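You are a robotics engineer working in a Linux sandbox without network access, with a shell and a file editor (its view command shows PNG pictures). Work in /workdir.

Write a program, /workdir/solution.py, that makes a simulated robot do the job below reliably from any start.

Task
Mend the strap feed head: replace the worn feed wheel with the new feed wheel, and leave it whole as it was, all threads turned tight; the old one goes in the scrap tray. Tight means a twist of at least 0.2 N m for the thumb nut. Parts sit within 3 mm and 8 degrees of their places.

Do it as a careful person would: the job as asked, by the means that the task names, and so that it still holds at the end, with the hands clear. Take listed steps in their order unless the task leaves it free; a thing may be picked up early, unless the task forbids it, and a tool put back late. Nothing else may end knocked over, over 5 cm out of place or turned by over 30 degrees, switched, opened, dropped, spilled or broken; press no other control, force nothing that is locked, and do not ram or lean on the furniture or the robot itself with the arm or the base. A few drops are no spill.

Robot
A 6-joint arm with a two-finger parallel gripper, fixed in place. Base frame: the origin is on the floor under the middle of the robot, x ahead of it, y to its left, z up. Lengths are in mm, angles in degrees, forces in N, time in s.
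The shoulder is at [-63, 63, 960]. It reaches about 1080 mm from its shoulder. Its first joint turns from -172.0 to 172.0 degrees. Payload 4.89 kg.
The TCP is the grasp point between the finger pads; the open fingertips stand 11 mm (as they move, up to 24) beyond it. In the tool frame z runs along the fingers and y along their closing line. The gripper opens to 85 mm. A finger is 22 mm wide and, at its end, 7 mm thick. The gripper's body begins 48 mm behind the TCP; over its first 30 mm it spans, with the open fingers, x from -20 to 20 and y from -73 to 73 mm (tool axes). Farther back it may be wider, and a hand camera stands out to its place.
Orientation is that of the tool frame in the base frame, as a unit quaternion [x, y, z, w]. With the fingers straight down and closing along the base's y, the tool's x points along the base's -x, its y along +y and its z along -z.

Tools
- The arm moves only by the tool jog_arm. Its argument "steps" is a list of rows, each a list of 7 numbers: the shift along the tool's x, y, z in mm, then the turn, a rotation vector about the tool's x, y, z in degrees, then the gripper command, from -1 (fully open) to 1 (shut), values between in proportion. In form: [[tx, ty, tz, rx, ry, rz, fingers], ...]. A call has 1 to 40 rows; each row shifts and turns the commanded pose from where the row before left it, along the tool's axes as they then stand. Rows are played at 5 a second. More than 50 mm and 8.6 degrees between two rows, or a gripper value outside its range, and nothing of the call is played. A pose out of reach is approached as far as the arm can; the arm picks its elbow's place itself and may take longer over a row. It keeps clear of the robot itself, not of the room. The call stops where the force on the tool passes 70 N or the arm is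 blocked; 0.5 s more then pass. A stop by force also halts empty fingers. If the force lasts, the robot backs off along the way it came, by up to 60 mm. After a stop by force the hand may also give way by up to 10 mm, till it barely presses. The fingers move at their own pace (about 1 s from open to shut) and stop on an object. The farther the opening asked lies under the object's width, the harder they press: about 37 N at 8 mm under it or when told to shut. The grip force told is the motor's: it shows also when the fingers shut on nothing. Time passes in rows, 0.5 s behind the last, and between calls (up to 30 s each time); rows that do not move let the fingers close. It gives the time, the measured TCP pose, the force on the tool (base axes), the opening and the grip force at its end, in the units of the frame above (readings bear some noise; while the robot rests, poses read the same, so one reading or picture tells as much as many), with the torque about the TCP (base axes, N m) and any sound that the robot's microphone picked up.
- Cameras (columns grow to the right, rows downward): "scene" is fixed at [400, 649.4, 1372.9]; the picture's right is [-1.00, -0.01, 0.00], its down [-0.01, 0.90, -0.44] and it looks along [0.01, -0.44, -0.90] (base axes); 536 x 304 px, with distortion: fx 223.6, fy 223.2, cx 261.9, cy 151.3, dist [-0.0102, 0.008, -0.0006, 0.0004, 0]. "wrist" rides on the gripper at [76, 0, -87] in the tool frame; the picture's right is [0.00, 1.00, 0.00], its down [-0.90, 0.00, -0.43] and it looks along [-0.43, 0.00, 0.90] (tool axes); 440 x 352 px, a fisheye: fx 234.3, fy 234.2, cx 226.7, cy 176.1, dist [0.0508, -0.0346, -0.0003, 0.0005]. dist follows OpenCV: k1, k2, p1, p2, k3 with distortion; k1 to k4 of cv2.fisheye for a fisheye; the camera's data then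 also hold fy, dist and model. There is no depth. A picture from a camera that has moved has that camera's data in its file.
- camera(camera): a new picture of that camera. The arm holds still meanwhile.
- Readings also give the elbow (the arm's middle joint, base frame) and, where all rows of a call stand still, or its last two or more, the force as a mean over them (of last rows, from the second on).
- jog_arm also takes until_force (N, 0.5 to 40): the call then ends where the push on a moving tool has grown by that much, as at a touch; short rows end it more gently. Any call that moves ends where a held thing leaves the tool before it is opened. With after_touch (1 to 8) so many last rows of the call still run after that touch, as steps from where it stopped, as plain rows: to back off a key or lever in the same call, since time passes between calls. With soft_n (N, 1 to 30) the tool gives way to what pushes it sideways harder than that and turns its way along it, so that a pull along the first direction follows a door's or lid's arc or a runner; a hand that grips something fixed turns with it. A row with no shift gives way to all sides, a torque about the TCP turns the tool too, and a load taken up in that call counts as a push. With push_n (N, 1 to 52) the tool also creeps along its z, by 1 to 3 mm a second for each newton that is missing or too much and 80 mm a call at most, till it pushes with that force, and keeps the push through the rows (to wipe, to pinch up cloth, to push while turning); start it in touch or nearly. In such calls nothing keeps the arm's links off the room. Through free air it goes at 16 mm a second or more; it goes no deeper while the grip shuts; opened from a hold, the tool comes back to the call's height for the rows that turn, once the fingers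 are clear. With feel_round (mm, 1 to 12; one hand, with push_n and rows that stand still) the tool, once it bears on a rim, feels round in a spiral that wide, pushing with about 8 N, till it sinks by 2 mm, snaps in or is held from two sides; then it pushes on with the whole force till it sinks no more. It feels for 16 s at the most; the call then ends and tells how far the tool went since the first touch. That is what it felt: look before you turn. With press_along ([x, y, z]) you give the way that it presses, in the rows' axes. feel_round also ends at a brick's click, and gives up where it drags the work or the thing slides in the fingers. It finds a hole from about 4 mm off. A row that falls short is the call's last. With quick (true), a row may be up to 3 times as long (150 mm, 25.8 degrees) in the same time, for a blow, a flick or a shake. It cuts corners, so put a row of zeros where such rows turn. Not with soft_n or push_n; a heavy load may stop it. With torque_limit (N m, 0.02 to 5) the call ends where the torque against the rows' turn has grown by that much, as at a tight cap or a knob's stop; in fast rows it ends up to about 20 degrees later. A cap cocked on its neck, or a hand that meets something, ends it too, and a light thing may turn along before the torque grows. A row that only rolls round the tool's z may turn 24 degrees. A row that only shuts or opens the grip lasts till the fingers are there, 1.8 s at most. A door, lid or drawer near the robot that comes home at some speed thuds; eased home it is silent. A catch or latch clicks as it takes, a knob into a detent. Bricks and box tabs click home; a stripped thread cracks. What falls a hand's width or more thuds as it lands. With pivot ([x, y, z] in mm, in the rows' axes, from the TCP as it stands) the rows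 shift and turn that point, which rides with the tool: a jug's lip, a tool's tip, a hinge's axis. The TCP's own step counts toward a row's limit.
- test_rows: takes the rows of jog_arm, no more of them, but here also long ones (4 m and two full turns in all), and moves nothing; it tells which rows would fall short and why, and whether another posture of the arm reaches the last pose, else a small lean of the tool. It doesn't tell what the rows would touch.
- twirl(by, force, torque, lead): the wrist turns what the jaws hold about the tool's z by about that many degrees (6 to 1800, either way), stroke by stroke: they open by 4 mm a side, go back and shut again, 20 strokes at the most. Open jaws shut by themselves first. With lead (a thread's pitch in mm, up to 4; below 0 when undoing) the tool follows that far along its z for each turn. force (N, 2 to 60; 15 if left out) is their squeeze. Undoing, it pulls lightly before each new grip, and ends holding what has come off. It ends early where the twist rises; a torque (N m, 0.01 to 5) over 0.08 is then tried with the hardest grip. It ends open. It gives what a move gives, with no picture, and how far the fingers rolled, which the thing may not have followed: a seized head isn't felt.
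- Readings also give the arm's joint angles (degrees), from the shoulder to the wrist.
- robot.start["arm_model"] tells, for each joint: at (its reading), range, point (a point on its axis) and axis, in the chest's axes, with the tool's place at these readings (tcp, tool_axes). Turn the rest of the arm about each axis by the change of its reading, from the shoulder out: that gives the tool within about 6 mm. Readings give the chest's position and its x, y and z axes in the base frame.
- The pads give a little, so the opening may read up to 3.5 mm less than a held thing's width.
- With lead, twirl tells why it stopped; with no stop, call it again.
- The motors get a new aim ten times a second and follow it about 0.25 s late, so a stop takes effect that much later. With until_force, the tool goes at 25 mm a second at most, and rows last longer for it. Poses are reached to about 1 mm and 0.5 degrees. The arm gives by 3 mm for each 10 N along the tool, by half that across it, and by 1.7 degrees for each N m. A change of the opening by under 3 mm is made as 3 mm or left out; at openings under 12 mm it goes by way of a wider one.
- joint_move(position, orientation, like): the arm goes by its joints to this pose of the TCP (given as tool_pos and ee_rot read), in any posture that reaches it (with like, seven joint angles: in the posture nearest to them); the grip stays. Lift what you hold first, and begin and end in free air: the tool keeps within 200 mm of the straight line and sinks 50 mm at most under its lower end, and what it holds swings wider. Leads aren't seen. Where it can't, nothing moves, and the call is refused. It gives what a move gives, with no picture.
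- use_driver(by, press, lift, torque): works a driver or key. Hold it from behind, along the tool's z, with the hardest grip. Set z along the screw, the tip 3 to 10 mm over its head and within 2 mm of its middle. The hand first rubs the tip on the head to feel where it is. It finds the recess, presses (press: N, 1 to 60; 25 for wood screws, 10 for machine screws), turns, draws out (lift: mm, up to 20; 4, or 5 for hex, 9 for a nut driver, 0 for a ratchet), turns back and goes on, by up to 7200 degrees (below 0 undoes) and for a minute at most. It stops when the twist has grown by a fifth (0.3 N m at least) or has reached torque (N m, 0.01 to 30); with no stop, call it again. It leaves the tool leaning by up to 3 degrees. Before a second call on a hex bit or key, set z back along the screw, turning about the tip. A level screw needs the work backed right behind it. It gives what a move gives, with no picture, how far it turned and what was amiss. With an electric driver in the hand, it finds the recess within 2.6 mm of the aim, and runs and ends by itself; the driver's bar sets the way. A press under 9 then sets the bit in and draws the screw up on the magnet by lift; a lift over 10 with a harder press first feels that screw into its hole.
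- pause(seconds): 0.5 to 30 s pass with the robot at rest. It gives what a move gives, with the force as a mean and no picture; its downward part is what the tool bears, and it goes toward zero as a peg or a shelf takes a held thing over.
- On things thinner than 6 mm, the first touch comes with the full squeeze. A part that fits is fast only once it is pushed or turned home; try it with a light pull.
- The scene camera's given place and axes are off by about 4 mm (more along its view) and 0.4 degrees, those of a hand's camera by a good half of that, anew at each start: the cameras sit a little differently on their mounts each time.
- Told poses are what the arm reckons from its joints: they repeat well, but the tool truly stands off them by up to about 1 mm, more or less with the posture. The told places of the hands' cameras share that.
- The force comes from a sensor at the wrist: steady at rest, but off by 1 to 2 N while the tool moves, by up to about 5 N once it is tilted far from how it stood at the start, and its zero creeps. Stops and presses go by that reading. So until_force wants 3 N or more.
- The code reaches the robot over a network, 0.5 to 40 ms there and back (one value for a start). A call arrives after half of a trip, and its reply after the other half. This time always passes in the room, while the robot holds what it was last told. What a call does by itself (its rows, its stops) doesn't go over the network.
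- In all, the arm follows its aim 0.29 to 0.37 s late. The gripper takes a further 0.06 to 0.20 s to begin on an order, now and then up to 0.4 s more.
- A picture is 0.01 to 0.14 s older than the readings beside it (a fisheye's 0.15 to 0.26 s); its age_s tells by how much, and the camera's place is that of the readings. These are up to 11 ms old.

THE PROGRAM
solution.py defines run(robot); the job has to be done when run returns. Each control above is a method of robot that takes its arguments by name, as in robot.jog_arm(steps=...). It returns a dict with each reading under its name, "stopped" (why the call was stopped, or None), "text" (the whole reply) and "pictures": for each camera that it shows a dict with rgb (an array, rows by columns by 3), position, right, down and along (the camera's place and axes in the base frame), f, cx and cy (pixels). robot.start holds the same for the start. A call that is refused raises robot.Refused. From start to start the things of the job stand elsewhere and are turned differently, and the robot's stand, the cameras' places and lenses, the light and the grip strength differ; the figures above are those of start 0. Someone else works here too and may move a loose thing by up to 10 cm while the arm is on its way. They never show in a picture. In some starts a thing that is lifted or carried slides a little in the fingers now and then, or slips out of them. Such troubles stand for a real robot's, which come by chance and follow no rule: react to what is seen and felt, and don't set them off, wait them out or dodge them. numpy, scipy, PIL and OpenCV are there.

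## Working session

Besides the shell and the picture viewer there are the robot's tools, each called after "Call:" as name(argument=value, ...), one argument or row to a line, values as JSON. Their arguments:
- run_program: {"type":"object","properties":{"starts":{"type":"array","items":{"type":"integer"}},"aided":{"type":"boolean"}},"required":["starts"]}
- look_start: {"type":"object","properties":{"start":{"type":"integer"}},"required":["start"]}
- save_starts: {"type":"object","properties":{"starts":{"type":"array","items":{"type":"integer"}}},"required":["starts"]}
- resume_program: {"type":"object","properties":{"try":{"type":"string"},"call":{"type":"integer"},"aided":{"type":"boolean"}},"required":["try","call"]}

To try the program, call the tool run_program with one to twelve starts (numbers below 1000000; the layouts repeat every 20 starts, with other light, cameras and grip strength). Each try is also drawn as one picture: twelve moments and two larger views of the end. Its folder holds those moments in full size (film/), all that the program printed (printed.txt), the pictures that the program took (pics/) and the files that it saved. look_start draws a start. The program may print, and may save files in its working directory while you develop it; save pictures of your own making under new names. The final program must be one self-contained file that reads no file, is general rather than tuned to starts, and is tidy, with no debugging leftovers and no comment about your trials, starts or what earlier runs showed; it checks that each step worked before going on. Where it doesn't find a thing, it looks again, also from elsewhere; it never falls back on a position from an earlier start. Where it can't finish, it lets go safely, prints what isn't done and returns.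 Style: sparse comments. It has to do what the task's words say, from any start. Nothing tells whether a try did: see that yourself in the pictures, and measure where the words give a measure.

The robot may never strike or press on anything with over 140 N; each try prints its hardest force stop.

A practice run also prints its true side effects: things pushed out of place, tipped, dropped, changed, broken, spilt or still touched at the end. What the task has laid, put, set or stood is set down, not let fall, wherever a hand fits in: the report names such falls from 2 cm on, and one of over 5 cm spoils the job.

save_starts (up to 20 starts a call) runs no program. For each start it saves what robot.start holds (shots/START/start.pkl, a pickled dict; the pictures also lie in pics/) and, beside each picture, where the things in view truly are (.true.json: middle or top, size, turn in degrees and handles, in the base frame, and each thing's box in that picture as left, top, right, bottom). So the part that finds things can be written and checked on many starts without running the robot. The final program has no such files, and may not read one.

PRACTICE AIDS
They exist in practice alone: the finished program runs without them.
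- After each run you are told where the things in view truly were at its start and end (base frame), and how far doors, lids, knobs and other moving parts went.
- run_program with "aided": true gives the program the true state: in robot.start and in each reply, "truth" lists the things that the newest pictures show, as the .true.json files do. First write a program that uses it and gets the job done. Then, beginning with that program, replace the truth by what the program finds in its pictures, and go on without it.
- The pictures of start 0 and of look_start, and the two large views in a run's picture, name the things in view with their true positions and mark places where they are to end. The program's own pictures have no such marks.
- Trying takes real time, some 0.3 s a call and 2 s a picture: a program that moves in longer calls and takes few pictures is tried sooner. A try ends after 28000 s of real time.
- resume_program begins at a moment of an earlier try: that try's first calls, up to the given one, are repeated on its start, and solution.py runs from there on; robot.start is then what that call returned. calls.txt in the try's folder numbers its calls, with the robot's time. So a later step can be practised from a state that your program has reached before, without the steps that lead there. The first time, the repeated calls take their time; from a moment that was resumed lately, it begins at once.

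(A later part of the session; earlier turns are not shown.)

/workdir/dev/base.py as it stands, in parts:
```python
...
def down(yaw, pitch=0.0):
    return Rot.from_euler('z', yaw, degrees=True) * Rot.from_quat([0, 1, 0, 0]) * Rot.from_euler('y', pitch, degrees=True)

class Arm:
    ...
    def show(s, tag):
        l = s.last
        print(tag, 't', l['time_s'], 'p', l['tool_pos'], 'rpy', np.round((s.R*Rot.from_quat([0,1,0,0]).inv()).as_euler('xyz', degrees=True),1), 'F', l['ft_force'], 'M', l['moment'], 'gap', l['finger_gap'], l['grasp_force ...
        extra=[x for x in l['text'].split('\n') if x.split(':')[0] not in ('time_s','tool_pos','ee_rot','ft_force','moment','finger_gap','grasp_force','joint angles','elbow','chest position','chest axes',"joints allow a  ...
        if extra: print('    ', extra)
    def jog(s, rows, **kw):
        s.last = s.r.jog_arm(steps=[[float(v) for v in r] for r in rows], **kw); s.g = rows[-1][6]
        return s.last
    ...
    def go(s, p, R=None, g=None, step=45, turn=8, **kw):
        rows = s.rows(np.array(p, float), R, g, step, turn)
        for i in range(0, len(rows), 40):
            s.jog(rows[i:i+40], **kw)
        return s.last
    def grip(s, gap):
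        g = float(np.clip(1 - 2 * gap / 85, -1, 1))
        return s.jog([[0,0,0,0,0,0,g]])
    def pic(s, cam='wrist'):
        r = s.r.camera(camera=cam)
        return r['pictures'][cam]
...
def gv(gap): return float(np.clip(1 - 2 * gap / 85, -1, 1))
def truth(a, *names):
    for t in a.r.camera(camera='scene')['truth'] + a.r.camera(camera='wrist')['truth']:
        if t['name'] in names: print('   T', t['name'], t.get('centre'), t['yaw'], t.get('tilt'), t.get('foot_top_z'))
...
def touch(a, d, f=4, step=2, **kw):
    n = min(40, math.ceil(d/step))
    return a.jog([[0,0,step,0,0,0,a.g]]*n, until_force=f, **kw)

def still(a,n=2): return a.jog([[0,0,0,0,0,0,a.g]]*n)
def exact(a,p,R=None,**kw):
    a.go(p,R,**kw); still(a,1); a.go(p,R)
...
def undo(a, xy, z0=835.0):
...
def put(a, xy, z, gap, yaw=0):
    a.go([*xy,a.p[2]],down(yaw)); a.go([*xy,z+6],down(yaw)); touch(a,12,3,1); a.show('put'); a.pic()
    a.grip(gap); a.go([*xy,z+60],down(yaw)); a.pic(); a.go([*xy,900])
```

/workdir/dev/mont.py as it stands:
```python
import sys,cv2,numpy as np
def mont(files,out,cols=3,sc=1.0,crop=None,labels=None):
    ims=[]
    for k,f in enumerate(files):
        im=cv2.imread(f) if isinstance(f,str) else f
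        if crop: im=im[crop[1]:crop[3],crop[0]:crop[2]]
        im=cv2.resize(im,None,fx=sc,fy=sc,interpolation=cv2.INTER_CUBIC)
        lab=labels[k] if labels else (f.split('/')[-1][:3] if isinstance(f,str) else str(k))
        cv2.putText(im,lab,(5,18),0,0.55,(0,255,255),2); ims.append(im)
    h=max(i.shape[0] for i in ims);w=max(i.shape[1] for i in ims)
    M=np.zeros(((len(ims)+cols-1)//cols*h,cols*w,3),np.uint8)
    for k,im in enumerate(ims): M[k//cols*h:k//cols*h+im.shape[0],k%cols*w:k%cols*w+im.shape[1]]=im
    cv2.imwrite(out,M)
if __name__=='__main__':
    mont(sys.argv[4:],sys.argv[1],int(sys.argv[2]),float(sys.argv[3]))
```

Call:
run_program(
  starts=[3],
  aided=true,
)

```text
start 3: the program ran to its end; ended at 99 s after 62 calls; force stops 0; side effects: none; picture: runs/006_start3/film.png
truly, at the start (base frame, mm): feed wheel middle [458.0, 351.0, 750.0], turned 122.0 degrees; guard middle [615.0, 150.0, 816.0], turned -90.0 degrees; shaft cap middle [629.0, 150.0, 791.0], turned -90.0 degrees; thumb nut middle [629.0, 232.0, 817.0], turned -90.0 degrees; thumb nut middle [629.0, 68.0, 817.0], turned -90.0 degrees; worn feed wheel middle [629.0, 150.0, 773.0], turned -90.0 degrees; scrap tray top [636.0, -105.0, 744.0], turned -81.0 degrees; scrap tray middle [636.0, -105.0, 757.0], turned -81.0 degrees; leaflet middle [932.0, 111.0, 873.0], turned -101.0 degrees
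truly, at the end (base frame, mm): feed wheel middle [458.0, 351.0, 750.0], turned 122.0 degrees; guard middle [615.0, 150.0, 816.0], turned -90.0 degrees; thumb nut middle [481.0, 230.0, 748.0], turned -178.0 degrees; thumb nut middle [629.0, 68.0, 817.0], turned -90.0 degrees; worn feed wheel middle [629.0, 150.0, 773.0], turned -90.0 degrees; scrap tray top [636.0, -105.0, 744.0], turned -81.0 degrees; scrap tray middle [636.0, -105.0, 757.0], turned -81.0 degrees
, 0.0, 0.1] M [-0.01, 0.0, 0.01] gap 34.8 0.1 j 160.4 stop 
grip t 59.8 p [629.7, 232.4, 840.4] rpy [ 1.000e-01 -1.000e-01 -1.507e+02] F [0.5, -1.8, 0.5] M [-0.03, -0.06, 0.03] gap 25.5 46.0 j 160.4 stop 
     ['mean force: [0.37, -0.92, 0.24]']
stroke 4 t 63.2 p [629.8, 232.0, 841.3] rpy [1.000e-01 0.000e+00 1.696e+02] F [2.4, -2.8, -2.3] M [-0.01, -0.05, -0.01] gap 25.5 45.9 j -160.0 stop 
pull t 64.5 p [629.8, 232.0, 841.3] rpy [  0.2   0.  169.7] F [3.4, -3.3, -7.0] M [0.0, -0.1, 0.01] gap 25.5 45.5 j -160.1 stop 
     ['mean force: [3.32, -3.26, -6.75]']
back t 70.5 p [628.9, 232.5, 842.5] rpy [ 1.000e-01 -0.000e+00 -1.507e+02] F [-0.1, 0.2, -0.2] M [-0.04, -0.02, 0.01] gap 34.5 0.1 j 160.3 stop 
grip t 71.8 p [629.1, 232.1, 842.7] rpy [ 2.000e-01 -1.000e-01 -1.508e+02] F [1.2, -2.4, 0.2] M [0.0, -0.03, -0.01] gap 25.2 46.3 j 160.4 stop 
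     ['mean force: [0.57, -1.13, -0.01]']
stroke 5 t 75.3 p [629.7, 231.7, 843.7] rpy [ 1.000e-01 -1.000e-01  1.694e+02] F [-0.5, -2.5, 0.0] M [-0.22, -0.02, -0.02] gap 25.2 46.3 j -159.8 stop 
pull t 76.5 p [629.7, 231.7, 843.8] rpy [ 1.000e-01 -1.000e-01  1.694e+02] F [0.8, -2.7, -4.7] M [-0.22, -0.04, -0.02] gap 25.2 45.6 j -159.9 stop 
     ['mean force: [0.5, -2.97, -4.61]']
back t 81.9 p [629.4, 232.9, 843.5] rpy [-2.000e-01  1.000e-01 -1.506e+02] F [0.1, -0.2, 0.1] M [0.02, 0.01, 0.02] gap 34.5 0.0 j 160.2 stop 
grip t 83.2 p [629.8, 232.4, 843.6] rpy [-1.000e-01  1.000e-01 -1.506e+02] F [1.2, -2.3, -0.2] M [-0.05, -0.04, 0.01] gap 26.0 46.1 j 160.2 stop 
     ['mean force: [0.78, -1.46, -0.1]']
stroke 6 t 86.6 p [629.7, 232.0, 845.2] rpy [-1.000e-01  1.000e-01  1.698e+02] F [2.6, -3.4, -1.1] M [-0.15, 0.0, -0.01] gap 26.0 45.7 j -160.2 stop 
pull t 87.9 p [629.3, 232.3, 846.8] rpy [-2.000e-01  1.000e-01  1.696e+02] F [1.9, -1.7, -0.4] M [-0.04, -0.05, 0.0] gap 26.0 45.9 j -160.0 stop 
     ['mean force: [0.75, -2.05, -1.18]']
up t 89.2 p [629.2, 232.5, 876.7] rpy [-3.000e-01 -1.000e-01  1.696e+02] F [0.0, -0.2, -1.0] M [0.03, 0.0, 0.01] gap 26.0 45.8 j -160.0 stop 
put t 96.0 p [480.4, 229.5, 769.4] rpy [-0.   0.1 -0.3] F [0.5, 0.2, 0.2] M [-0.01, 0.07, 0.02] gap 26.0 45.6 j 12.7 stop stopped in row 6: the force on the tool changed by as much as was asked; the commanded pos
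   T thumb nut [481.0, 230.0, 748.0] -178.0 0 [740.0, 756.0]
   T thumb nut [629.0, 68.0, 817.0] -90.0 0 [809.0, 825.0]
   T thumb nut [481.0, 230.0, 748.0] -178.0 0 [740.0, 756.0]
   T thumb nut [629.0, 68.0, 817.0] -90.0 0 [809.0, 825.0]
```

```bash
cd /workdir; cat $(ls -d runs/*/ | tail -1)printed.txt | grep -v "mean force"
```

```text
at nut t 7.6 p [629.4, 232.9, 835.6] rpy [-1.000e-01 -1.000e-01 -1.503e+02] F [-0.3, 0.2, -0.2] M [0.01, -0.03, 0.01] gap 38.0 0.0 j 160.0 stop 
grip t 9.1 p [629.4, 232.3, 835.4] rpy [-0.000e+00 -1.000e-01 -1.503e+02] F [0.9, -2.1, 0.0] M [-0.01, -0.04, 0.01] gap 26.0 45.8 j 159.9 stop 
crack t 9.9 p [629.3, 232.3, 835.4] rpy [-0.000e+00 -1.000e-01 -1.477e+02] F [0.2, -0.3, 0.3] M [0.0, -0.02, -0.03] gap 26.0 46.3 j 157.3 stop 
crack t 10.8 p [629.3, 232.4, 835.4] rpy [-0.000e+00 -1.000e-01 -1.446e+02] F [-0.2, -0.3, 0.2] M [0.06, -0.07, -0.04] gap 26.0 45.9 j 154.2 stop 
crack t 11.7 p [629.3, 232.4, 835.4] rpy [-0.000e+00 -1.000e-01 -1.414e+02] F [0.2, 0.0, 0.5] M [0.0, 0.02, -0.03] gap 26.0 46.0 j 151.0 stop 
crack t 12.5 p [629.3, 232.4, 835.4] rpy [-0.000e+00 -1.000e-01 -1.386e+02] F [0.0, -0.1, 0.4] M [0.05, 0.04, -0.03] gap 26.0 45.5 j 148.2 stop 
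stroke 0 t 15.8 p [629.7, 231.8, 836.5] rpy [-0.000e+00  1.000e-01  1.696e+02] F [-0.6, -3.1, 0.2] M [0.02, 0.06, -0.03] gap 26.0 45.6 j -159.9 stop 
pull t 17.0 p [629.7, 231.8, 836.5] rpy [-0.000e+00  1.000e-01  1.696e+02] F [0.1, -3.2, -4.6] M [0.05, -0.05, -0.01] gap 26.0 45.7 j -160.1 stop 
back t 22.6 p [629.6, 232.7, 836.3] rpy [-1.000e-01  1.000e-01 -1.507e+02] F [-0.1, -0.4, 0.2] M [0.07, -0.03, 0.0] gap 34.5 0.1 j 160.3 stop 
grip t 23.9 p [629.8, 232.4, 836.4] rpy [ 0.000e+00  1.000e-01 -1.507e+02] F [0.9, -2.1, 0.2] M [-0.02, -0.04, -0.02] gap 25.5 45.7 j 160.3 stop 
stroke 1 t 27.4 p [629.6, 231.8, 837.2] rpy [ 1.000e-01 -1.000e-01  1.694e+02] F [3.1, -2.3, -1.1] M [0.06, -0.04, -0.03] gap 25.5 45.4 j -159.9 stop 
pull t 28.6 p [629.6, 231.8, 837.2] rpy [ 1.000e-01 -1.000e-01  1.696e+02] F [4.3, -3.2, -5.6] M [0.11, -0.04, 0.0] gap 25.5 46.1 j -160.0 stop 
back t 34.6 p [629.0, 232.8, 838.3] rpy [ 1.000e-01 -1.000e-01 -1.506e+02] F [0.0, 0.0, -0.3] M [0.01, -0.02, -0.02] gap 34.0 0.0 j 160.3 stop 
grip t 36.3 p [629.4, 232.1, 838.4] rpy [ 1.000e-01 -1.000e-01 -1.507e+02] F [1.4, -2.8, 0.0] M [0.04, 0.0, -0.02] gap 25.5 45.5 j 160.3 stop 
stroke 2 t 39.8 p [629.5, 232.0, 839.3] rpy [  0.2   0.  169.4] F [-0.3, -3.6, 0.5] M [0.06, -0.02, -0.03] gap 25.5 46.3 j -159.8 stop 
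pull t 41.0 p [629.5, 231.9, 839.3] rpy [ 1.000e-01 -1.000e-01  1.698e+02] F [0.5, -3.4, -4.4] M [-0.12, -0.06, -0.03] gap 25.5 45.7 j -160.2 stop 
back t 46.4 p [629.4, 232.5, 839.3] rpy [-1.000e-01 -1.000e-01 -1.506e+02] F [-0.1, 0.1, 0.2] M [-0.01, 0.0, -0.01] gap 34.5 0.0 j 160.2 stop 
grip t 47.7 p [629.5, 232.2, 839.5] rpy [-1.000e-01 -1.000e-01 -1.507e+02] F [1.0, -1.1, 0.6] M [-0.03, 0.05, 0.01] gap 26.0 46.0 j 160.3 stop 
stroke 3 t 51.1 p [629.6, 231.8, 840.3] rpy [1.000e-01 1.000e-01 1.696e+02] F [-1.1, -3.1, 0.0] M [0.0, -0.02, 0.0] gap 26.0 45.8 j -160.0 stop 
pull t 52.4 p [629.6, 231.8, 840.4] rpy [1.000e-01 1.000e-01 1.697e+02] F [0.2, -3.2, -4.8] M [0.04, -0.05, 0.0] gap 26.0 45.1 j -160.1 stop 
back t 58.5 p [629.5, 232.8, 840.2] rpy [ 1.000e-01 -1.000e-01 -1.507e+02] F [0.1, 0.0, 0.1] M [-0.01, 0.0, 0.01] gap 34.8 0.1 j 160.4 stop 
grip t 59.8 p [629.7, 232.4, 840.4] rpy [ 1.000e-01 -1.000e-01 -1.507e+02] F [0.5, -1.8, 0.5] M [-0.03, -0.06, 0.03] gap 25.5 46.0 j 160.4 stop 
stroke 4 t 63.2 p [629.8, 232.0, 841.3] rpy [1.000e-01 0.000e+00 1.696e+02] F [2.4, -2.8, -2.3] M [-0.01, -0.05, -0.01] gap 25.5 45.9 j -160.0 stop 
pull t 64.5 p [629.8, 232.0, 841.3] rpy [  0.2   0.  169.7] F [3.4, -3.3, -7.0] M [0.0, -0.1, 0.01] gap 25.5 45.5 j -160.1 stop 
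back t 70.5 p [628.9, 232.5, 842.5] rpy [ 1.000e-01 -0.000e+00 -1.507e+02] F [-0.1, 0.2, -0.2] M [-0.04, -0.02, 0.01] gap 34.5 0.1 j 160.3 stop 
grip t 71.8 p [629.1, 232.1, 842.7] rpy [ 2.000e-01 -1.000e-01 -1.508e+02] F [1.2, -2.4, 0.2] M [0.0, -0.03, -0.01] gap 25.2 46.3 j 160.4 stop 
stroke 5 t 75.3 p [629.7, 231.7, 843.7] rpy [ 1.000e-01 -1.000e-01  1.694e+02] F [-0.5, -2.5, 0.0] M [-0.22, -0.02, -0.02] gap 25.2 46.3 j -159.8 stop 
pull t 76.5 p [629.7, 231.7, 843.8] rpy [ 1.000e-01 -1.000e-01  1.694e+02] F [0.8, -2.7, -4.7] M [-0.22, -0.04, -0.02] gap 25.2 45.6 j -159.9 stop 
back t 81.9 p [629.4, 232.9, 843.5] rpy [-2.000e-01  1.000e-01 -1.506e+02] F [0.1, -0.2, 0.1] M [0.02, 0.01, 0.02] gap 34.5 0.0 j 160.2 stop 
grip t 83.2 p [629.8, 232.4, 843.6] rpy [-1.000e-01  1.000e-01 -1.506e+02] F [1.2, -2.3, -0.2] M [-0.05, -0.04, 0.01] gap 26.0 46.1 j 160.2 stop 
stroke 6 t 86.6 p [629.7, 232.0, 845.2] rpy [-1.000e-01  1.000e-01  1.698e+02] F [2.6, -3.4, -1.1] M [-0.15, 0.0, -0.01] gap 26.0 45.7 j -160.2 stop 
pull t 87.9 p [629.3, 232.3, 846.8] rpy [-2.000e-01  1.000e-01  1.696e+02] F [1.9, -1.7, -0.4] M [-0.04, -0.05, 0.0] gap 26.0 45.9 j -160.0 stop 
up t 89.2 p [629.2, 232.5, 876.7] rpy [-3.000e-01 -1.000e-01  1.696e+02] F [0.0, -0.2, -1.0] M [0.03, 0.0, 0.01] gap 26.0 45.8 j -160.0 stop 
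put t 96.0 p [480.4, 229.5, 769.4] rpy [-0.   0.1 -0.3] F [0.5, 0.2, 0.2] M [-0.01, 0.07, 0.02] gap 26.0 45.6 j 12.7 stop stopped in row 6: the force on the tool changed by as much as was asked; the commanded pos
   T thumb nut [481.0, 230.0, 748.0] -178.0 0 [740.0, 756.0]
   T thumb nut [629.0, 68.0, 817.0] -90.0 0 [809.0, 825.0]
   T thumb nut [481.0, 230.0, 748.0] -178.0 0 [740.0, 756.0]
   T thumb nut [629.0, 68.0, 817.0] -90.0 0 [809.0, 825.0]
```

```bash
cd /workdir; sed -i '1a np_=__import__("numpy"); np_.set_printoptions(suppress=True, linewidth=200)' dev/base.py; cat > dev/e5.py <<'EOF'
def run(robot):
    a = Arm(robot); a.g=gv(40)
    undo(a,(629,68))
    put(a,(480,280),770,40)
    a.go([615,150,900],down(90),g=gv(36)); a.pic()
    exact(a,[615,150,836],down(90)); a.show('handle'); a.pic()
    a.grip(0); a.show('grip'); a.pic()
    a.go([615,150,846],step=2); a.show('lift'); a.pic()
    a.go([615,150,880],step=10); a.show('lift'); a.pic()
    truth(a,'guard')
    a.go([450,90,880]); a.go([450,90,780]); touch(a,15,3,1); a.show('put'); a.pic()
    a.grip(36); a.go([450,90,900]); truth(a,'guard')
    a.go([629,150,900],down(0),g=-1); a.pic()
    a.go([700,150,850],down(0)); a.pic()
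    a.go([629,150,860],down(90)); a.pic()
    a.go([629,150,860],down(180)); a.pic()
    a.go([629,232,860],down(0)); a.pic()
    a.go([629,150,860],down(0),g=gv(40))
    exact(a,[629,150,809],down(0)); a.show('cap'); a.pic()
    a.grip(0); a.show('grip'); a.pic()
    for i in range(14):
        a.jog([[0,0,-1.5,0,0,0,1]]); a.show('pull')
    a.pic()
    a.go([629,150,860]); a.pic()
    truth(a,'shaft cap')
EOF
cat dev/base.py dev/e5.py > solution.py
```

```text
(no output)
```

Call:
resume_program(
  try="runs/006_start3",
  call=62,
  aided=true,
)

```text
start 3: the program ran to its end; ended at 252 s after 118 calls; force stops 0; side effects: feed keeper is still touched; picture: runs/007_start3/film.png
truly, at the start (base frame, mm): feed wheel middle [458.0, 351.0, 750.0], turned 122.0 degrees; guard middle [615.0, 150.0, 816.0], turned -90.0 degrees; shaft cap middle [629.0, 150.0, 791.0], turned -90.0 degrees; thumb nut middle [629.0, 232.0, 817.0], turned -90.0 degrees; thumb nut middle [629.0, 68.0, 817.0], turned -90.0 degrees; worn feed wheel middle [629.0, 150.0, 773.0], turned -90.0 degrees; scrap tray top [636.0, -105.0, 744.0], turned -81.0 degrees; scrap tray middle [636.0, -105.0, 757.0], turned -81.0 degrees; leaflet middle [932.0, 111.0, 873.0], turned -101.0 degrees
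truly, at the end (base frame, mm): feed wheel middle [458.0, 351.0, 750.0], turned 122.0 degrees; guard middle [451.0, 90.0, 752.0], turned -90.0 degrees; shaft cap middle [628.0, 150.0, 842.0], turned -90.0 degrees; thumb nut middle [481.0, 230.0, 748.0], turned -178.0 degrees; thumb nut middle [480.0, 281.0, 748.0], turned -164.0 degrees; worn feed wheel middle [629.0, 150.0, 773.0], turned -90.0 degrees; scrap tray top [636.0, -105.0, 744.0], turned -81.0 degrees; scrap tray middle [636.0, -105.0, 757.0], turned -81.0 degrees; leaflet middle [932.0, 111.0, 873.0], turned -101.0 degrees
.9, 90.0, 772.2] rpy [ 0.2 -0.2 89.8] F [-0.5, 0.3, -0.7] M [-0.02, -0.09, 0.03] gap 18.0 46.3 j -96.5 stop stopped in row 11: the force on the tool changed by as much as was asked; the commanded po
   T guard [451.0, 90.0, 752.0] -90.0 0 [740.0, 765.0]
   T guard [451.0, 90.0, 752.0] -90.0 0 [740.0, 765.0]
cap t 237.7 p [629.4, 150.1, 809.3] rpy [0.3 0.1 0.1] F [0.1, 0.2, 0.0] M [-0.03, 0.0, 0.02] gap 40.0 0.1 j 1.3 stop 
grip t 239.2 p [629.4, 150.0, 809.4] rpy [ 0.3  0.1 -0.5] F [-0.3, -0.1, 0.3] M [-0.08, -0.04, 0.02] gap 26.0 46.1 j 1.8 stop 
     ['mean force: [0.06, 0.02, 0.23]']
pull t 240.1 p [629.4, 150.0, 809.4] rpy [ 0.3  0.1 -0.5] F [0.6, 0.2, -3.0] M [-0.07, 0.03, 0.03] gap 26.0 45.9 j 1.8 stop 
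pull t 241.1 p [629.6, 149.8, 812.7] rpy [ 0.3  0.1 -0.5] F [-0.1, -0.4, -0.4] M [0.06, -0.02, 0.01] gap 26.0 45.6 j 1.8 stop 
     ['heard: pop']
pull t 242.0 p [629.3, 149.9, 813.5] rpy [ 0.3  0.1 -0.5] F [-0.2, 0.0, -0.7] M [-0.01, -0.03, 0.03] gap 26.0 45.3 j 1.8 stop 
pull t 242.8 p [629.3, 149.8, 815.3] rpy [ 0.3  0.1 -0.5] F [-0.2, 0.3, -0.5] M [-0.04, -0.03, 0.02] gap 26.0 45.5 j 1.8 stop 
pull t 243.7 p [629.4, 149.8, 816.3] rpy [ 0.3  0.1 -0.5] F [-0.1, 0.2, -0.4] M [-0.01, -0.01, 0.03] gap 26.0 46.0 j 1.8 stop 
pull t 244.6 p [629.3, 149.8, 818.2] rpy [ 0.3  0.1 -0.5] F [-0.1, 0.0, -0.6] M [0.04, 0.0, 0.02] gap 26.0 45.6 j 1.8 stop 
pull t 245.4 p [629.3, 149.9, 819.4] rpy [ 0.3  0.1 -0.5] F [0.1, 0.0, -0.4] M [0.03, 0.0, 0.02] gap 26.0 45.6 j 1.8 stop 
pull t 246.3 p [629.3, 149.8, 821.3] rpy [ 0.3  0.1 -0.5] F [0.1, 0.0, -1.1] M [0.01, 0.01, 0.02] gap 26.0 45.4 j 1.8 stop 
pull t 247.2 p [629.3, 149.8, 822.3] rpy [ 0.3  0.1 -0.5] F [-0.2, 0.4, -0.6] M [-0.04, -0.03, 0.02] gap 26.0 45.8 j 1.8 stop 
pull t 248.0 p [629.2, 149.7, 824.5] rpy [ 0.3  0.1 -0.5] F [-0.2, 0.1, -0.4] M [-0.01, -0.02, 0.01] gap 26.0 45.9 j 1.8 stop 
pull t 248.9 p [629.1, 149.7, 825.3] rpy [ 0.3  0.1 -0.5] F [-0.3, 0.1, -0.8] M [-0.02, -0.05, 0.02] gap 26.0 45.5 j 1.8 stop 
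pull t 249.8 p [629.3, 149.9, 827.5] rpy [ 0.3  0.1 -0.5] F [-0.2, 0.5, -0.7] M [-0.06, -0.03, -0.02] gap 26.0 46.0 j 1.8 stop 
pull t 250.6 p [629.4, 149.8, 828.4] rpy [ 0.3  0.1 -0.5] F [0.0, 0.0, -0.3] M [0.01, -0.01, -0.02] gap 26.0 45.5 j 1.8 stop 
pull t 251.5 p [629.2, 149.9, 830.3] rpy [ 0.3  0.1 -0.5] F [-0.2, 0.4, -0.4] M [-0.04, -0.02, 0.01] gap 26.0 45.4 j 1.8 stop 
   T shaft cap [628.0, 150.0, 842.0] -90.0 0 [833.0, 850.0]
   T shaft cap [628.0, 150.0, 842.0] -90.0 0 [833.0, 850.0]
```

```bash
cd /workdir; cat $(ls -d runs/*/ | tail -1)printed.txt | grep -v "mean force" | sed -n '/^up/,$p'; ls $(ls -d runs/*/ | tail -1)pics/*wrist.png | xargs -n1 basename | xargs
```

```text
up t 187.2 p [629.2, 68.0, 876.7] rpy [ -0.1  -0.1 153.2] F [-0.1, -0.1, -0.8] M [0.03, -0.04, 0.0] gap 25.2 46.0 j -160.0 stop 
put t 194.9 p [480.0, 280.5, 769.0] rpy [-0.   0.1 -0.1] F [-0.1, -0.3, 0.5] M [0.01, -0.05, 0.0] gap 25.2 45.4 j 18.4 stop stopped in row 10: the force on the tool changed by as much as was asked; the commanded po
handle t 204.5 p [614.8, 150.0, 835.6] rpy [ 0.2 -0.2 89.8] F [0.4, 0.2, 0.0] M [-0.02, 0.05, 0.01] gap 36.0 0.0 j -88.2 stop 
grip t 205.9 p [614.5, 150.1, 836.2] rpy [ 0.2 -0.2 89.8] F [-1.1, 0.5, 1.8] M [0.0, -0.02, 0.04] gap 18.0 45.7 j -88.3 stop 
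lift t 207.6 p [614.8, 150.0, 845.1] rpy [ 0.2 -0.1 89.9] F [-1.1, -0.3, -2.1] M [0.03, 0.01, 0.09] gap 18.0 45.8 j -88.3 stop 
lift t 209.1 p [615.2, 149.7, 880.8] rpy [ 0.2 -0.2 89.8] F [-0.1, 0.1, -2.2] M [-0.02, 0.0, 0.0] gap 18.0 46.0 j -88.2 stop 
   T guard [616.0, 150.0, 861.0] -90.0 0 [849.0, 874.0]
   T guard [616.0, 150.0, 861.0] -90.0 0 [849.0, 874.0]
put t 214.6 p [449.9, 90.0, 772.2] rpy [ 0.2 -0.2 89.8] F [-0.5, 0.3, -0.7] M [-0.02, -0.09, 0.03] gap 18.0 46.3 j -96.5 stop stopped in row 11: the force on the tool changed by as much as was asked; the commanded po
   T guard [451.0, 90.0, 752.0] -90.0 0 [740.0, 765.0]
   T guard [451.0, 90.0, 752.0] -90.0 0 [740.0, 765.0]
cap t 237.7 p [629.4, 150.1, 809.3] rpy [0.3 0.1 0.1] F [0.1, 0.2, 0.0] M [-0.03, 0.0, 0.02] gap 40.0 0.1 j 1.3 stop 
grip t 239.2 p [629.4, 150.0, 809.4] rpy [ 0.3  0.1 -0.5] F [-0.3, -0.1, 0.3] M [-0.08, -0.04, 0.02] gap 26.0 46.1 j 1.8 stop 
pull t 240.1 p [629.4, 150.0, 809.4] rpy [ 0.3  0.1 -0.5] F [0.6, 0.2, -3.0] M [-0.07, 0.03, 0.03] gap 26.0 45.9 j 1.8 stop 
pull t 241.1 p [629.6, 149.8, 812.7] rpy [ 0.3  0.1 -0.5] F [-0.1, -0.4, -0.4] M [0.06, -0.02, 0.01] gap 26.0 45.6 j 1.8 stop 
     ['heard: pop']
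pull t 242.0 p [629.3, 149.9, 813.5] rpy [ 0.3  0.1 -0.5] F [-0.2, 0.0, -0.7] M [-0.01, -0.03, 0.03] gap 26.0 45.3 j 1.8 stop 
pull t 242.8 p [629.3, 149.8, 815.3] rpy [ 0.3  0.1 -0.5] F [-0.2, 0.3, -0.5] M [-0.04, -0.03, 0.02] gap 26.0 45.5 j 1.8 stop 
pull t 243.7 p [629.4, 149.8, 816.3] rpy [ 0.3  0.1 -0.5] F [-0.1, 0.2, -0.4] M [-0.01, -0.01, 0.03] gap 26.0 46.0 j 1.8 stop 
pull t 244.6 p [629.3, 149.8, 818.2] rpy [ 0.3  0.1 -0.5] F [-0.1, 0.0, -0.6] M [0.04, 0.0, 0.02] gap 26.0 45.6 j 1.8 stop 
pull t 245.4 p [629.3, 149.9, 819.4] rpy [ 0.3  0.1 -0.5] F [0.1, 0.0, -0.4] M [0.03, 0.0, 0.02] gap 26.0 45.6 j 1.8 stop 
pull t 246.3 p [629.3, 149.8, 821.3] rpy [ 0.3  0.1 -0.5] F [0.1, 0.0, -1.1] M [0.01, 0.01, 0.02] gap 26.0 45.4 j 1.8 stop 
pull t 247.2 p [629.3, 149.8, 822.3] rpy [ 0.3  0.1 -0.5] F [-0.2, 0.4, -0.6] M [-0.04, -0.03, 0.02] gap 26.0 45.8 j 1.8 stop 
pull t 248.0 p [629.2, 149.7, 824.5] rpy [ 0.3  0.1 -0.5] F [-0.2, 0.1, -0.4] M [-0.01, -0.02, 0.01] gap 26.0 45.9 j 1.8 stop 
pull t 248.9 p [629.1, 149.7, 825.3] rpy [ 0.3  0.1 -0.5] F [-0.3, 0.1, -0.8] M [-0.02, -0.05, 0.02] gap 26.0 45.5 j 1.8 stop 
pull t 249.8 p [629.3, 149.9, 827.5] rpy [ 0.3  0.1 -0.5] F [-0.2, 0.5, -0.7] M [-0.06, -0.03, -0.02] gap 26.0 46.0 j 1.8 stop 
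pull t 250.6 p [629.4, 149.8, 828.4] rpy [ 0.3  0.1 -0.5] F [0.0, 0.0, -0.3] M [0.01, -0.01, -0.02] gap 26.0 45.5 j 1.8 stop 
pull t 251.5 p [629.2, 149.9, 830.3] rpy [ 0.3  0.1 -0.5] F [-0.2, 0.4, -0.4] M [-0.04, -0.02, 0.01] gap 26.0 45.4 j 1.8 stop 
   T shaft cap [628.0, 150.0, 842.0] -90.0 0 [833.0, 850.0]
   T shaft cap [628.0, 150.0, 842.0] -90.0 0 [833.0, 850.0]
080_wrist.png 142_wrist.png 148_wrist.png 151_wrist.png 154_wrist.png 158_wrist.png 161_wrist.png 163_wrist.png 165_wrist.png 167_wrist.png 171_wrist.png 175_wrist.png 177_wrist.png 179_wrist.png 181_wrist.png 183_wrist.png 186_wrist.png 191_wrist.png 193_wrist.png 209_wrist.png 211_wrist.png 213_wrist.png
```

```bash
cd /workdir; d=runs/007_start3/pics; python3 dev/mont.py dev/a.png 3 1.4 $d/{142,148,151,154,158,161,165,167,171}_wrist.png;  python3 dev/mont.py dev/b.png 3 1.4 $d/{175,177,179,181,183,186,191,193,211}_wrist.png
```

```text
(no output)
```

View /workdir/dev/a.png

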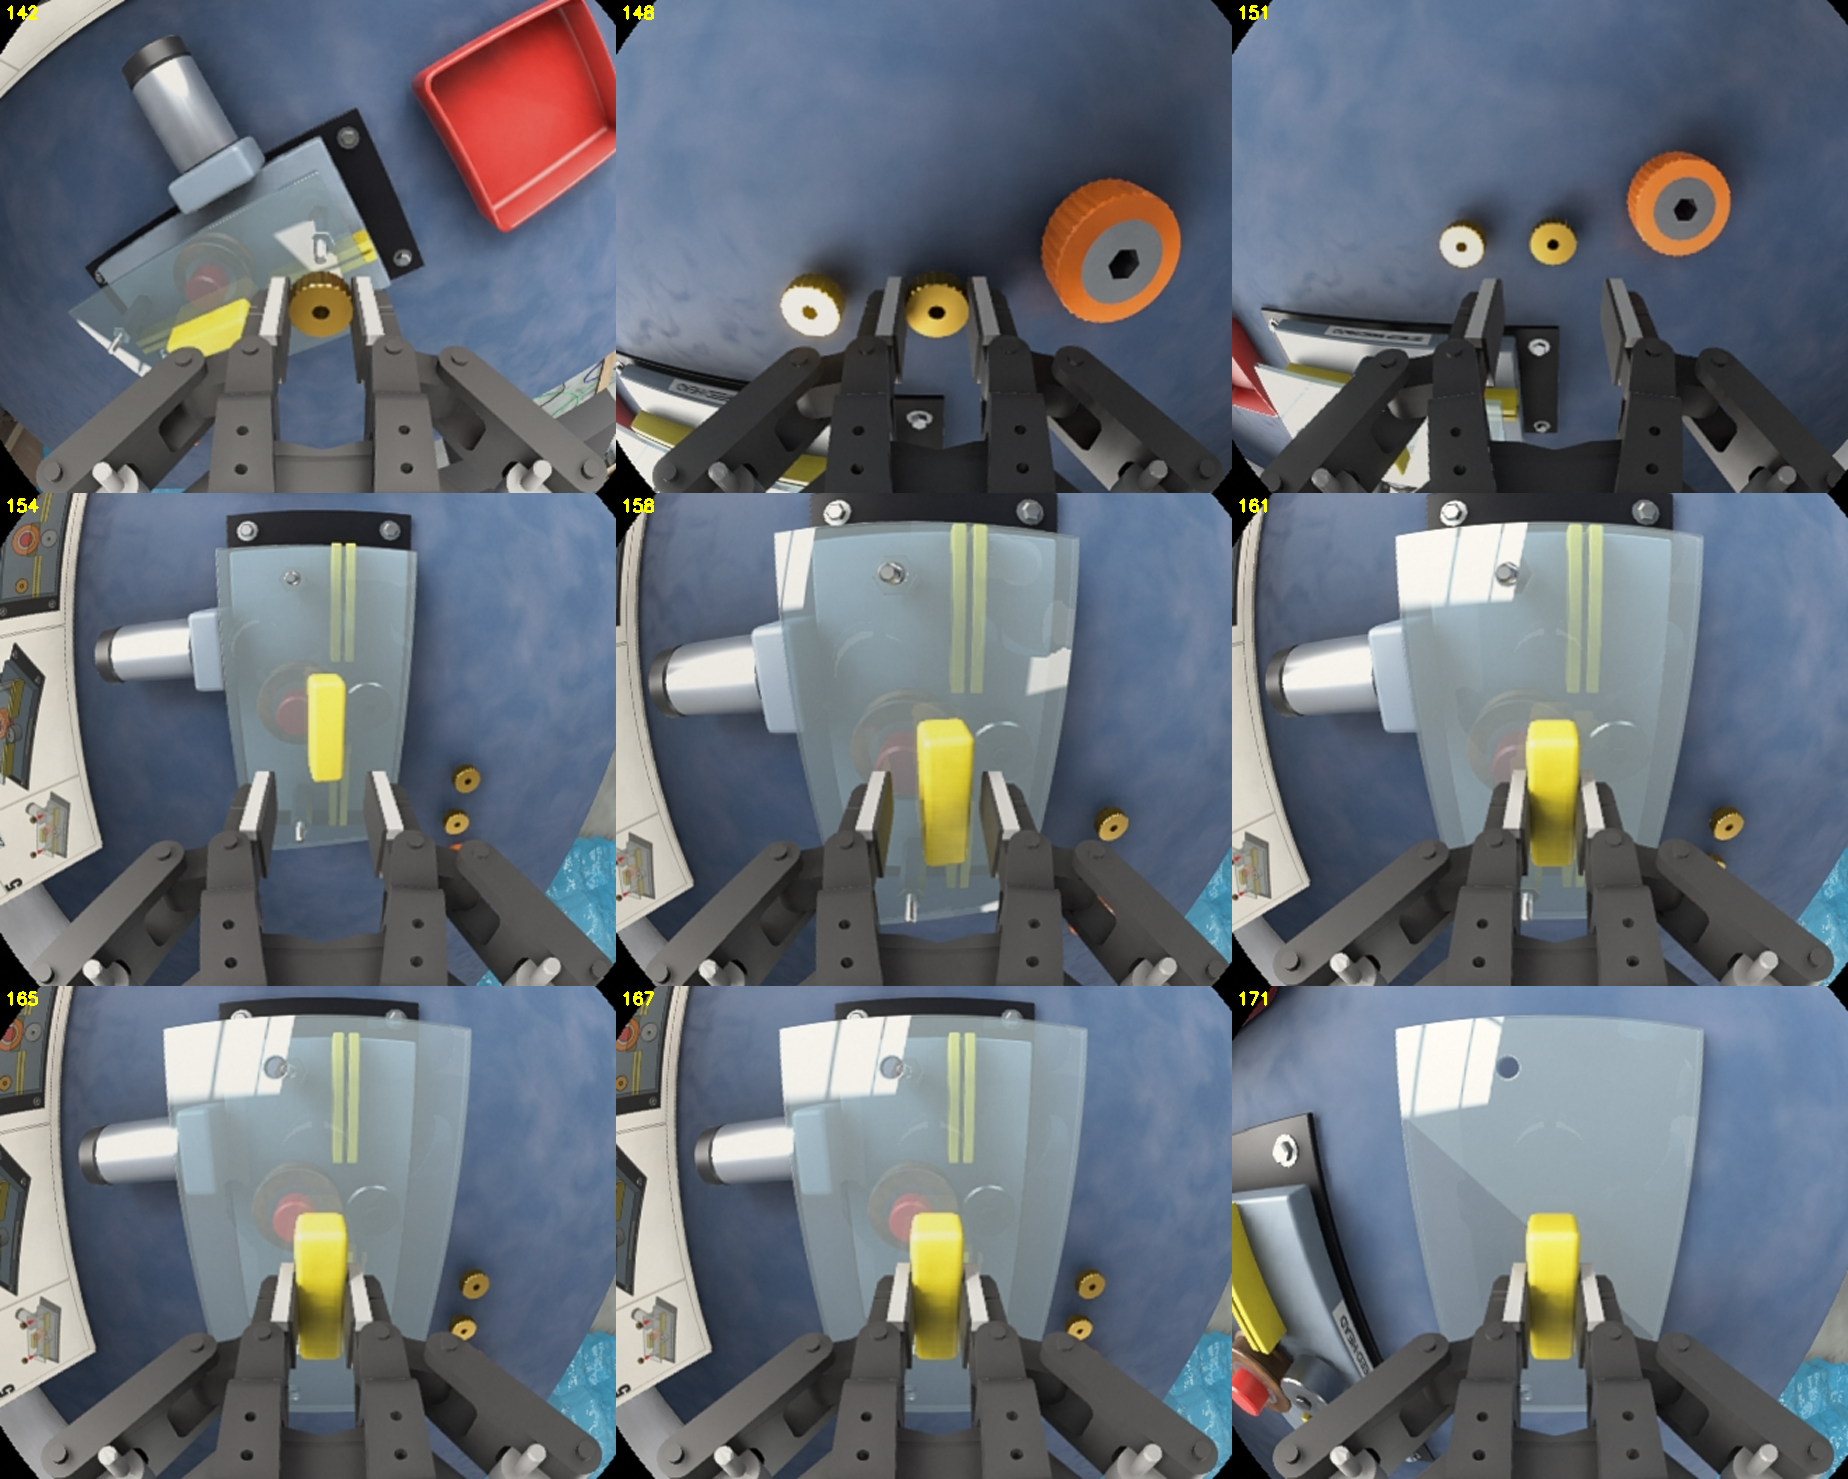

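View /workdir/dev/b.png

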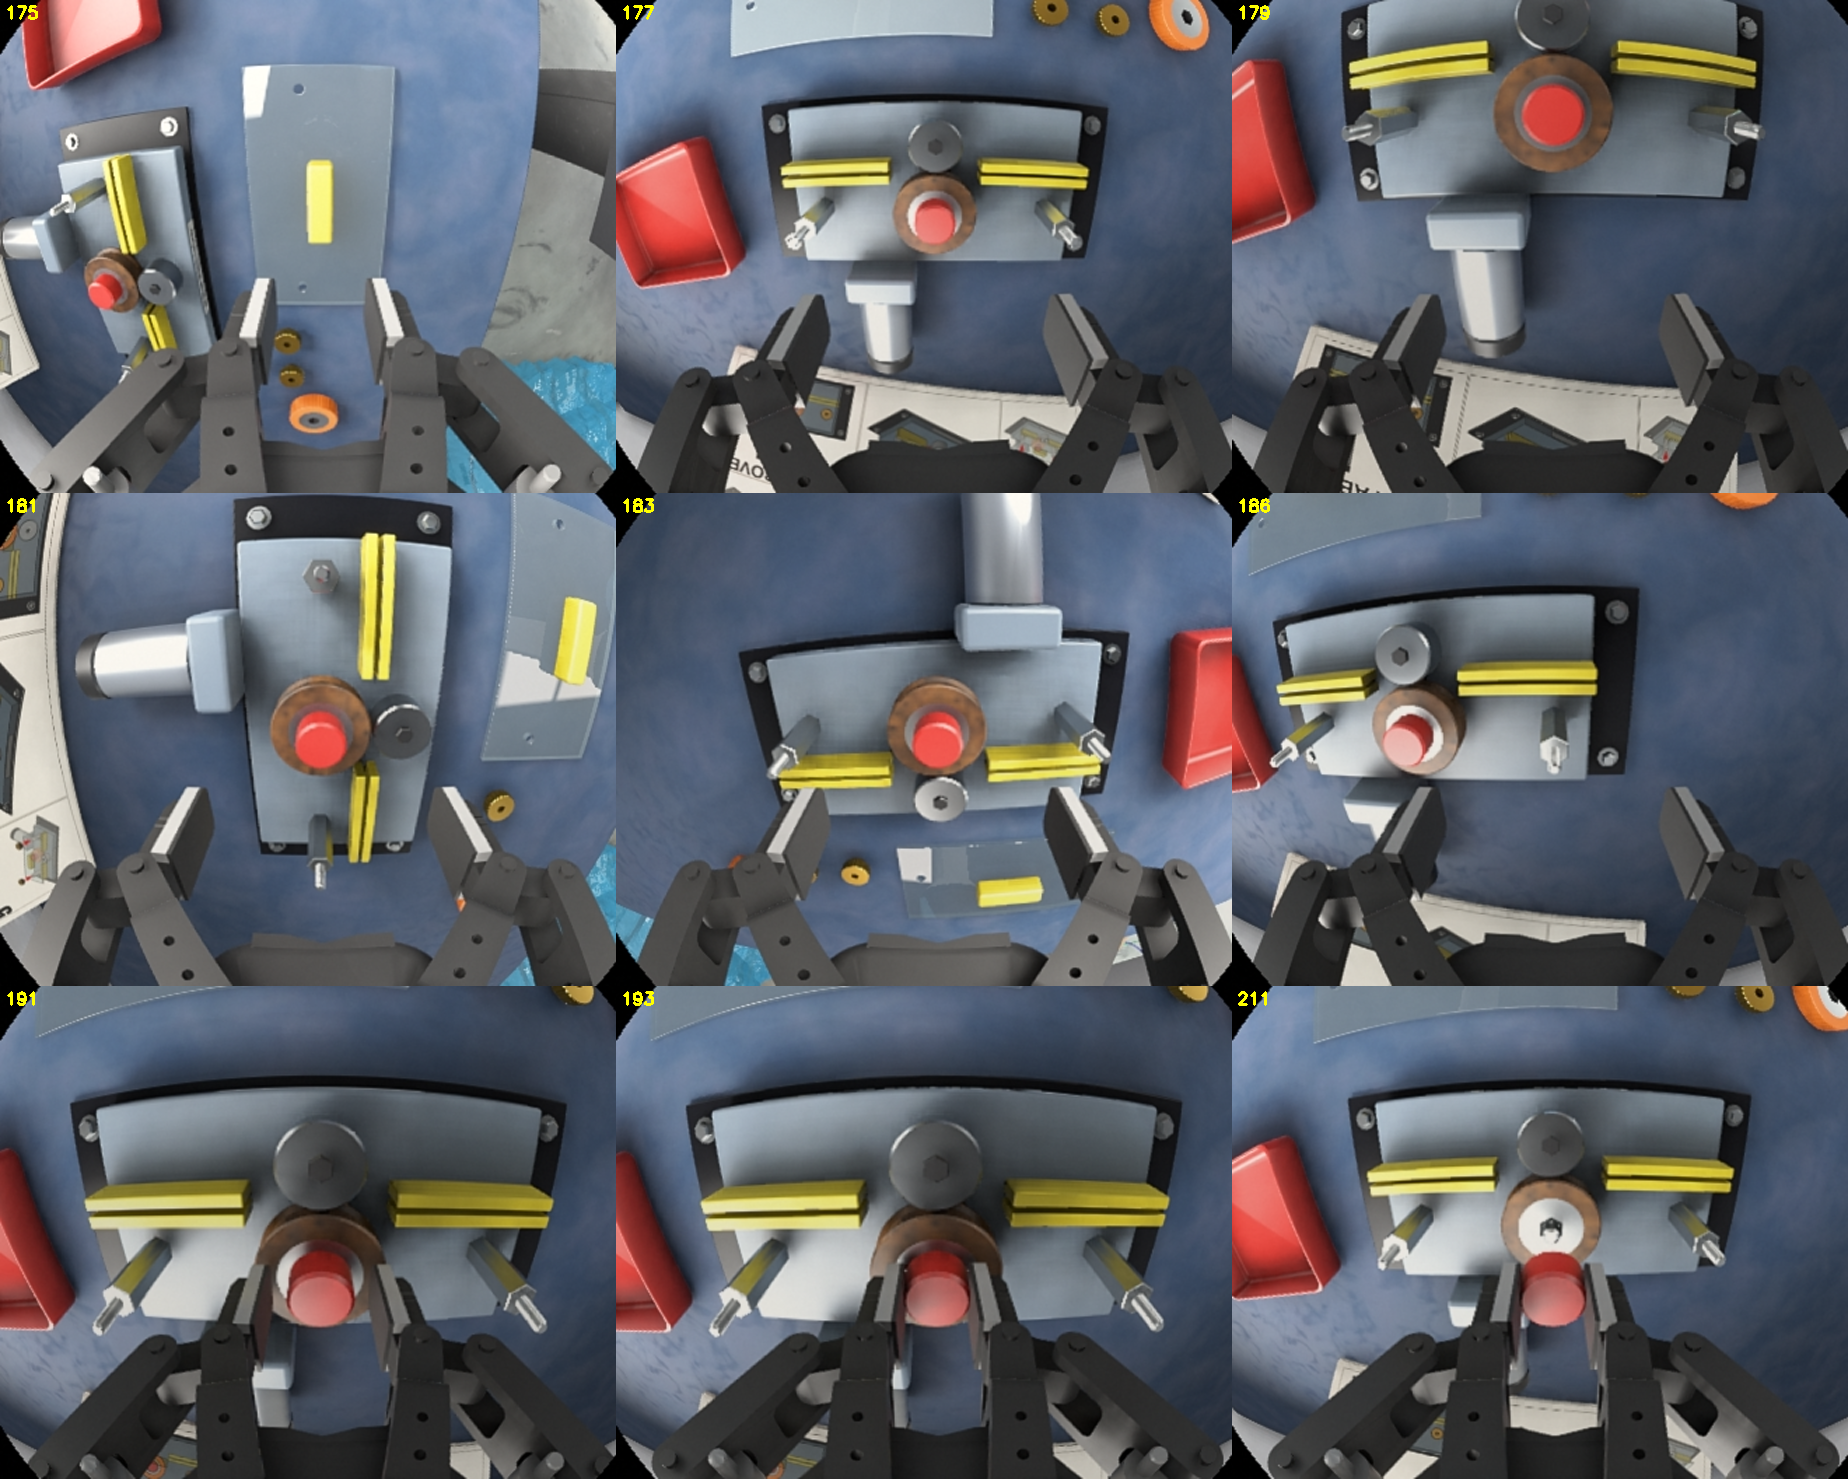

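```bash
cd /workdir; cat > dev/e6.py <<'EOF'
def run(robot):
    a = Arm(robot); a.g=1
    a.go([629,150,880])
    put(a,(420,280),768,40)
    a.go([629,150,880],down(0),g=gv(72))
    a.go([700,150,830],down(0)); a.pic()
    a.go([629,150,840],down(0)); a.pic()
    exact(a,[629,150,787],down(0)); a.show('wheel'); a.pic()
    a.grip(0); a.show('grip'); a.pic()
    for i in range(7):
        a.jog([[0,0,-5,0,0,0,1]]); a.show('pull')
    a.pic()
    a.go([629,150,870]); a.pic()
    truth(a,'worn feed wheel')
    put(a,(636,-105),772,70,9)
    truth(a,'worn feed wheel')
    a.go([629,150,880],down(0),g=-1)
    a.go([705,150,820],down(0)); still(a); a.pic()
    a.go([705,150,800],down(0)); still(a); a.pic()
    a.go([670,150,820],down(0)); still(a); a.pic()
    a.go([629,150,830],down(0)); still(a); a.pic()
    a.go([629,150,850],down(90)); still(a); a.pic()
    a.go([560,150,880],down(0,-35)); a.go([590,150,830],down(0,-35)); still(a); a.pic()
    a.go([590,150,880],down(0))
    a.go([534,351,880],down(0)); a.go([534,351,780],down(0)); still(a); a.pic()
    a.go([458,351,820],down(0)); still(a); a.pic()
    truth(a,'feed wheel')
EOF
cat dev/base.py dev/e6.py > solution.py; tail -3 runs/007_start3/calls.txt
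```

```text
178 252.4 s camera
179 252.4 s camera
180 252.4 s camera
```

Call:
resume_program(
  try="runs/007_start3",
  call=180,
  aided=true,
)

```text
start 3: the program ran to its end; ended at 318 s after 72 calls; force stops 0; side effects: none; picture: runs/008_start3/film.png
truly, at the start (base frame, mm): feed wheel middle [458.0, 351.0, 750.0], turned 122.0 degrees; guard middle [615.0, 150.0, 816.0], turned -90.0 degrees; shaft cap middle [629.0, 150.0, 791.0], turned -90.0 degrees; thumb nut middle [629.0, 232.0, 817.0], turned -90.0 degrees; thumb nut middle [629.0, 68.0, 817.0], turned -90.0 degrees; worn feed wheel middle [629.0, 150.0, 773.0], turned -90.0 degrees; scrap tray top [636.0, -105.0, 744.0], turned -81.0 degrees; scrap tray middle [636.0, -105.0, 757.0], turned -81.0 degrees; leaflet middle [932.0, 111.0, 873.0], turned -101.0 degrees
truly, at the end (base frame, mm): feed wheel middle [458.0, 351.0, 750.0], turned 122.0 degrees; guard middle [451.0, 90.0, 752.0], turned -90.0 degrees; shaft cap middle [420.0, 280.0, 748.0], turned -89.0 degrees; thumb nut middle [481.0, 230.0, 748.0], turned -178.0 degrees; thumb nut middle [480.0, 281.0, 748.0], turned -164.0 degrees; worn feed wheel middle [637.0, -104.0, 754.0], turned -81.0 degrees; scrap tray top [636.0, -105.0, 744.0], turned -81.0 degrees
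put t 259.0 p [420.5, 279.7, 766.3] rpy [-0.1 -0.1  0.1] F [0.1, 0.3, 0.4] M [-0.01, -0.01, 0.02] gap 26.0 45.4 j 20.6 stop stopped in row 10: the force on the tool changed by as much as was asked; the commanded po
wheel t 269.4 p [628.5, 150.8, 786.7] rpy [-0.1 -0.1  0. ] F [-0.6, 0.2, 0.2] M [-0.03, -0.1, -0.01] gap 72.0 0.0 j 1.7 stop 
grip t 271.6 p [628.6, 150.3, 787.0] rpy [-0.1 -0.1  0. ] F [-0.1, 0.5, 0.3] M [-0.08, 0.01, 0.0] gap 56.0 44.7 j 1.7 stop 
     ['mean force: [-0.14, 0.32, 0.3]']
pull t 272.4 p [629.0, 149.9, 790.9] rpy [-0.1  0.   0. ] F [-1.8, -0.5, -2.4] M [0.0, 0.0, 0.0] gap 56.0 44.9 j 1.6 stop 
pull t 273.3 p [628.9, 149.8, 796.0] rpy [-0.1 -0.1  0. ] F [-1.3, -0.2, -2.2] M [0.0, 0.0, 0.0] gap 56.0 44.6 j 1.6 stop 
pull t 274.2 p [628.8, 149.7, 800.7] rpy [-0.1 -0.1  0. ] F [-0.2, -0.3, -2.4] M [0.04, -0.02, -0.02] gap 56.0 44.7 j 1.6 stop 
pull t 275.0 p [628.8, 149.9, 805.9] rpy [-0.1  0.   0. ] F [-0.2, 0.2, -2.3] M [0.0, -0.02, -0.03] gap 56.0 44.5 j 1.6 stop 
pull t 275.9 p [628.9, 150.2, 811.4] rpy [-0.1 -0.1  0. ] F [-0.3, 0.2, -2.0] M [-0.03, -0.03, -0.01] gap 56.0 44.4 j 1.6 stop 
pull t 276.8 p [628.7, 149.8, 816.2] rpy [-0.1  0.   0. ] F [0.1, 0.3, -2.0] M [-0.02, 0.0, 0.0] gap 56.0 44.6 j 1.6 stop 
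pull t 277.6 p [628.8, 149.9, 821.3] rpy [-0.1 -0.1  0. ] F [0.0, 0.4, -2.3] M [-0.07, 0.02, 0.0] gap 56.0 44.6 j 1.6 stop 
   T worn feed wheel [630.0, 150.0, 857.0] -90.0 0 [846.0, 867.0]
   T worn feed wheel [630.0, 150.0, 857.0] -90.0 0 [846.0, 867.0]
put t 285.1 p [636.6, -104.2, 767.8] rpy [-0.2 -0.1  9.1] F [0.2, -0.3, 0.3] M [0.0, 0.02, -0.01] gap 56.0 45.2 j -32.5 stop stopped in row 12: the force on the tool changed by as much as was asked; the commanded po
   T worn feed wheel [637.0, -104.0, 754.0] -81.0 0 [744.0, 764.0]
   T worn feed wheel [637.0, -104.0, 754.0] -81.0 0 [744.0, 764.0]
   T feed wheel [458.0, 351.0, 750.0] 122.0 0 [740.0, 760.0]
   T feed wheel [458.0, 351.0, 750.0] 122.0 0 [740.0, 760.0]
```

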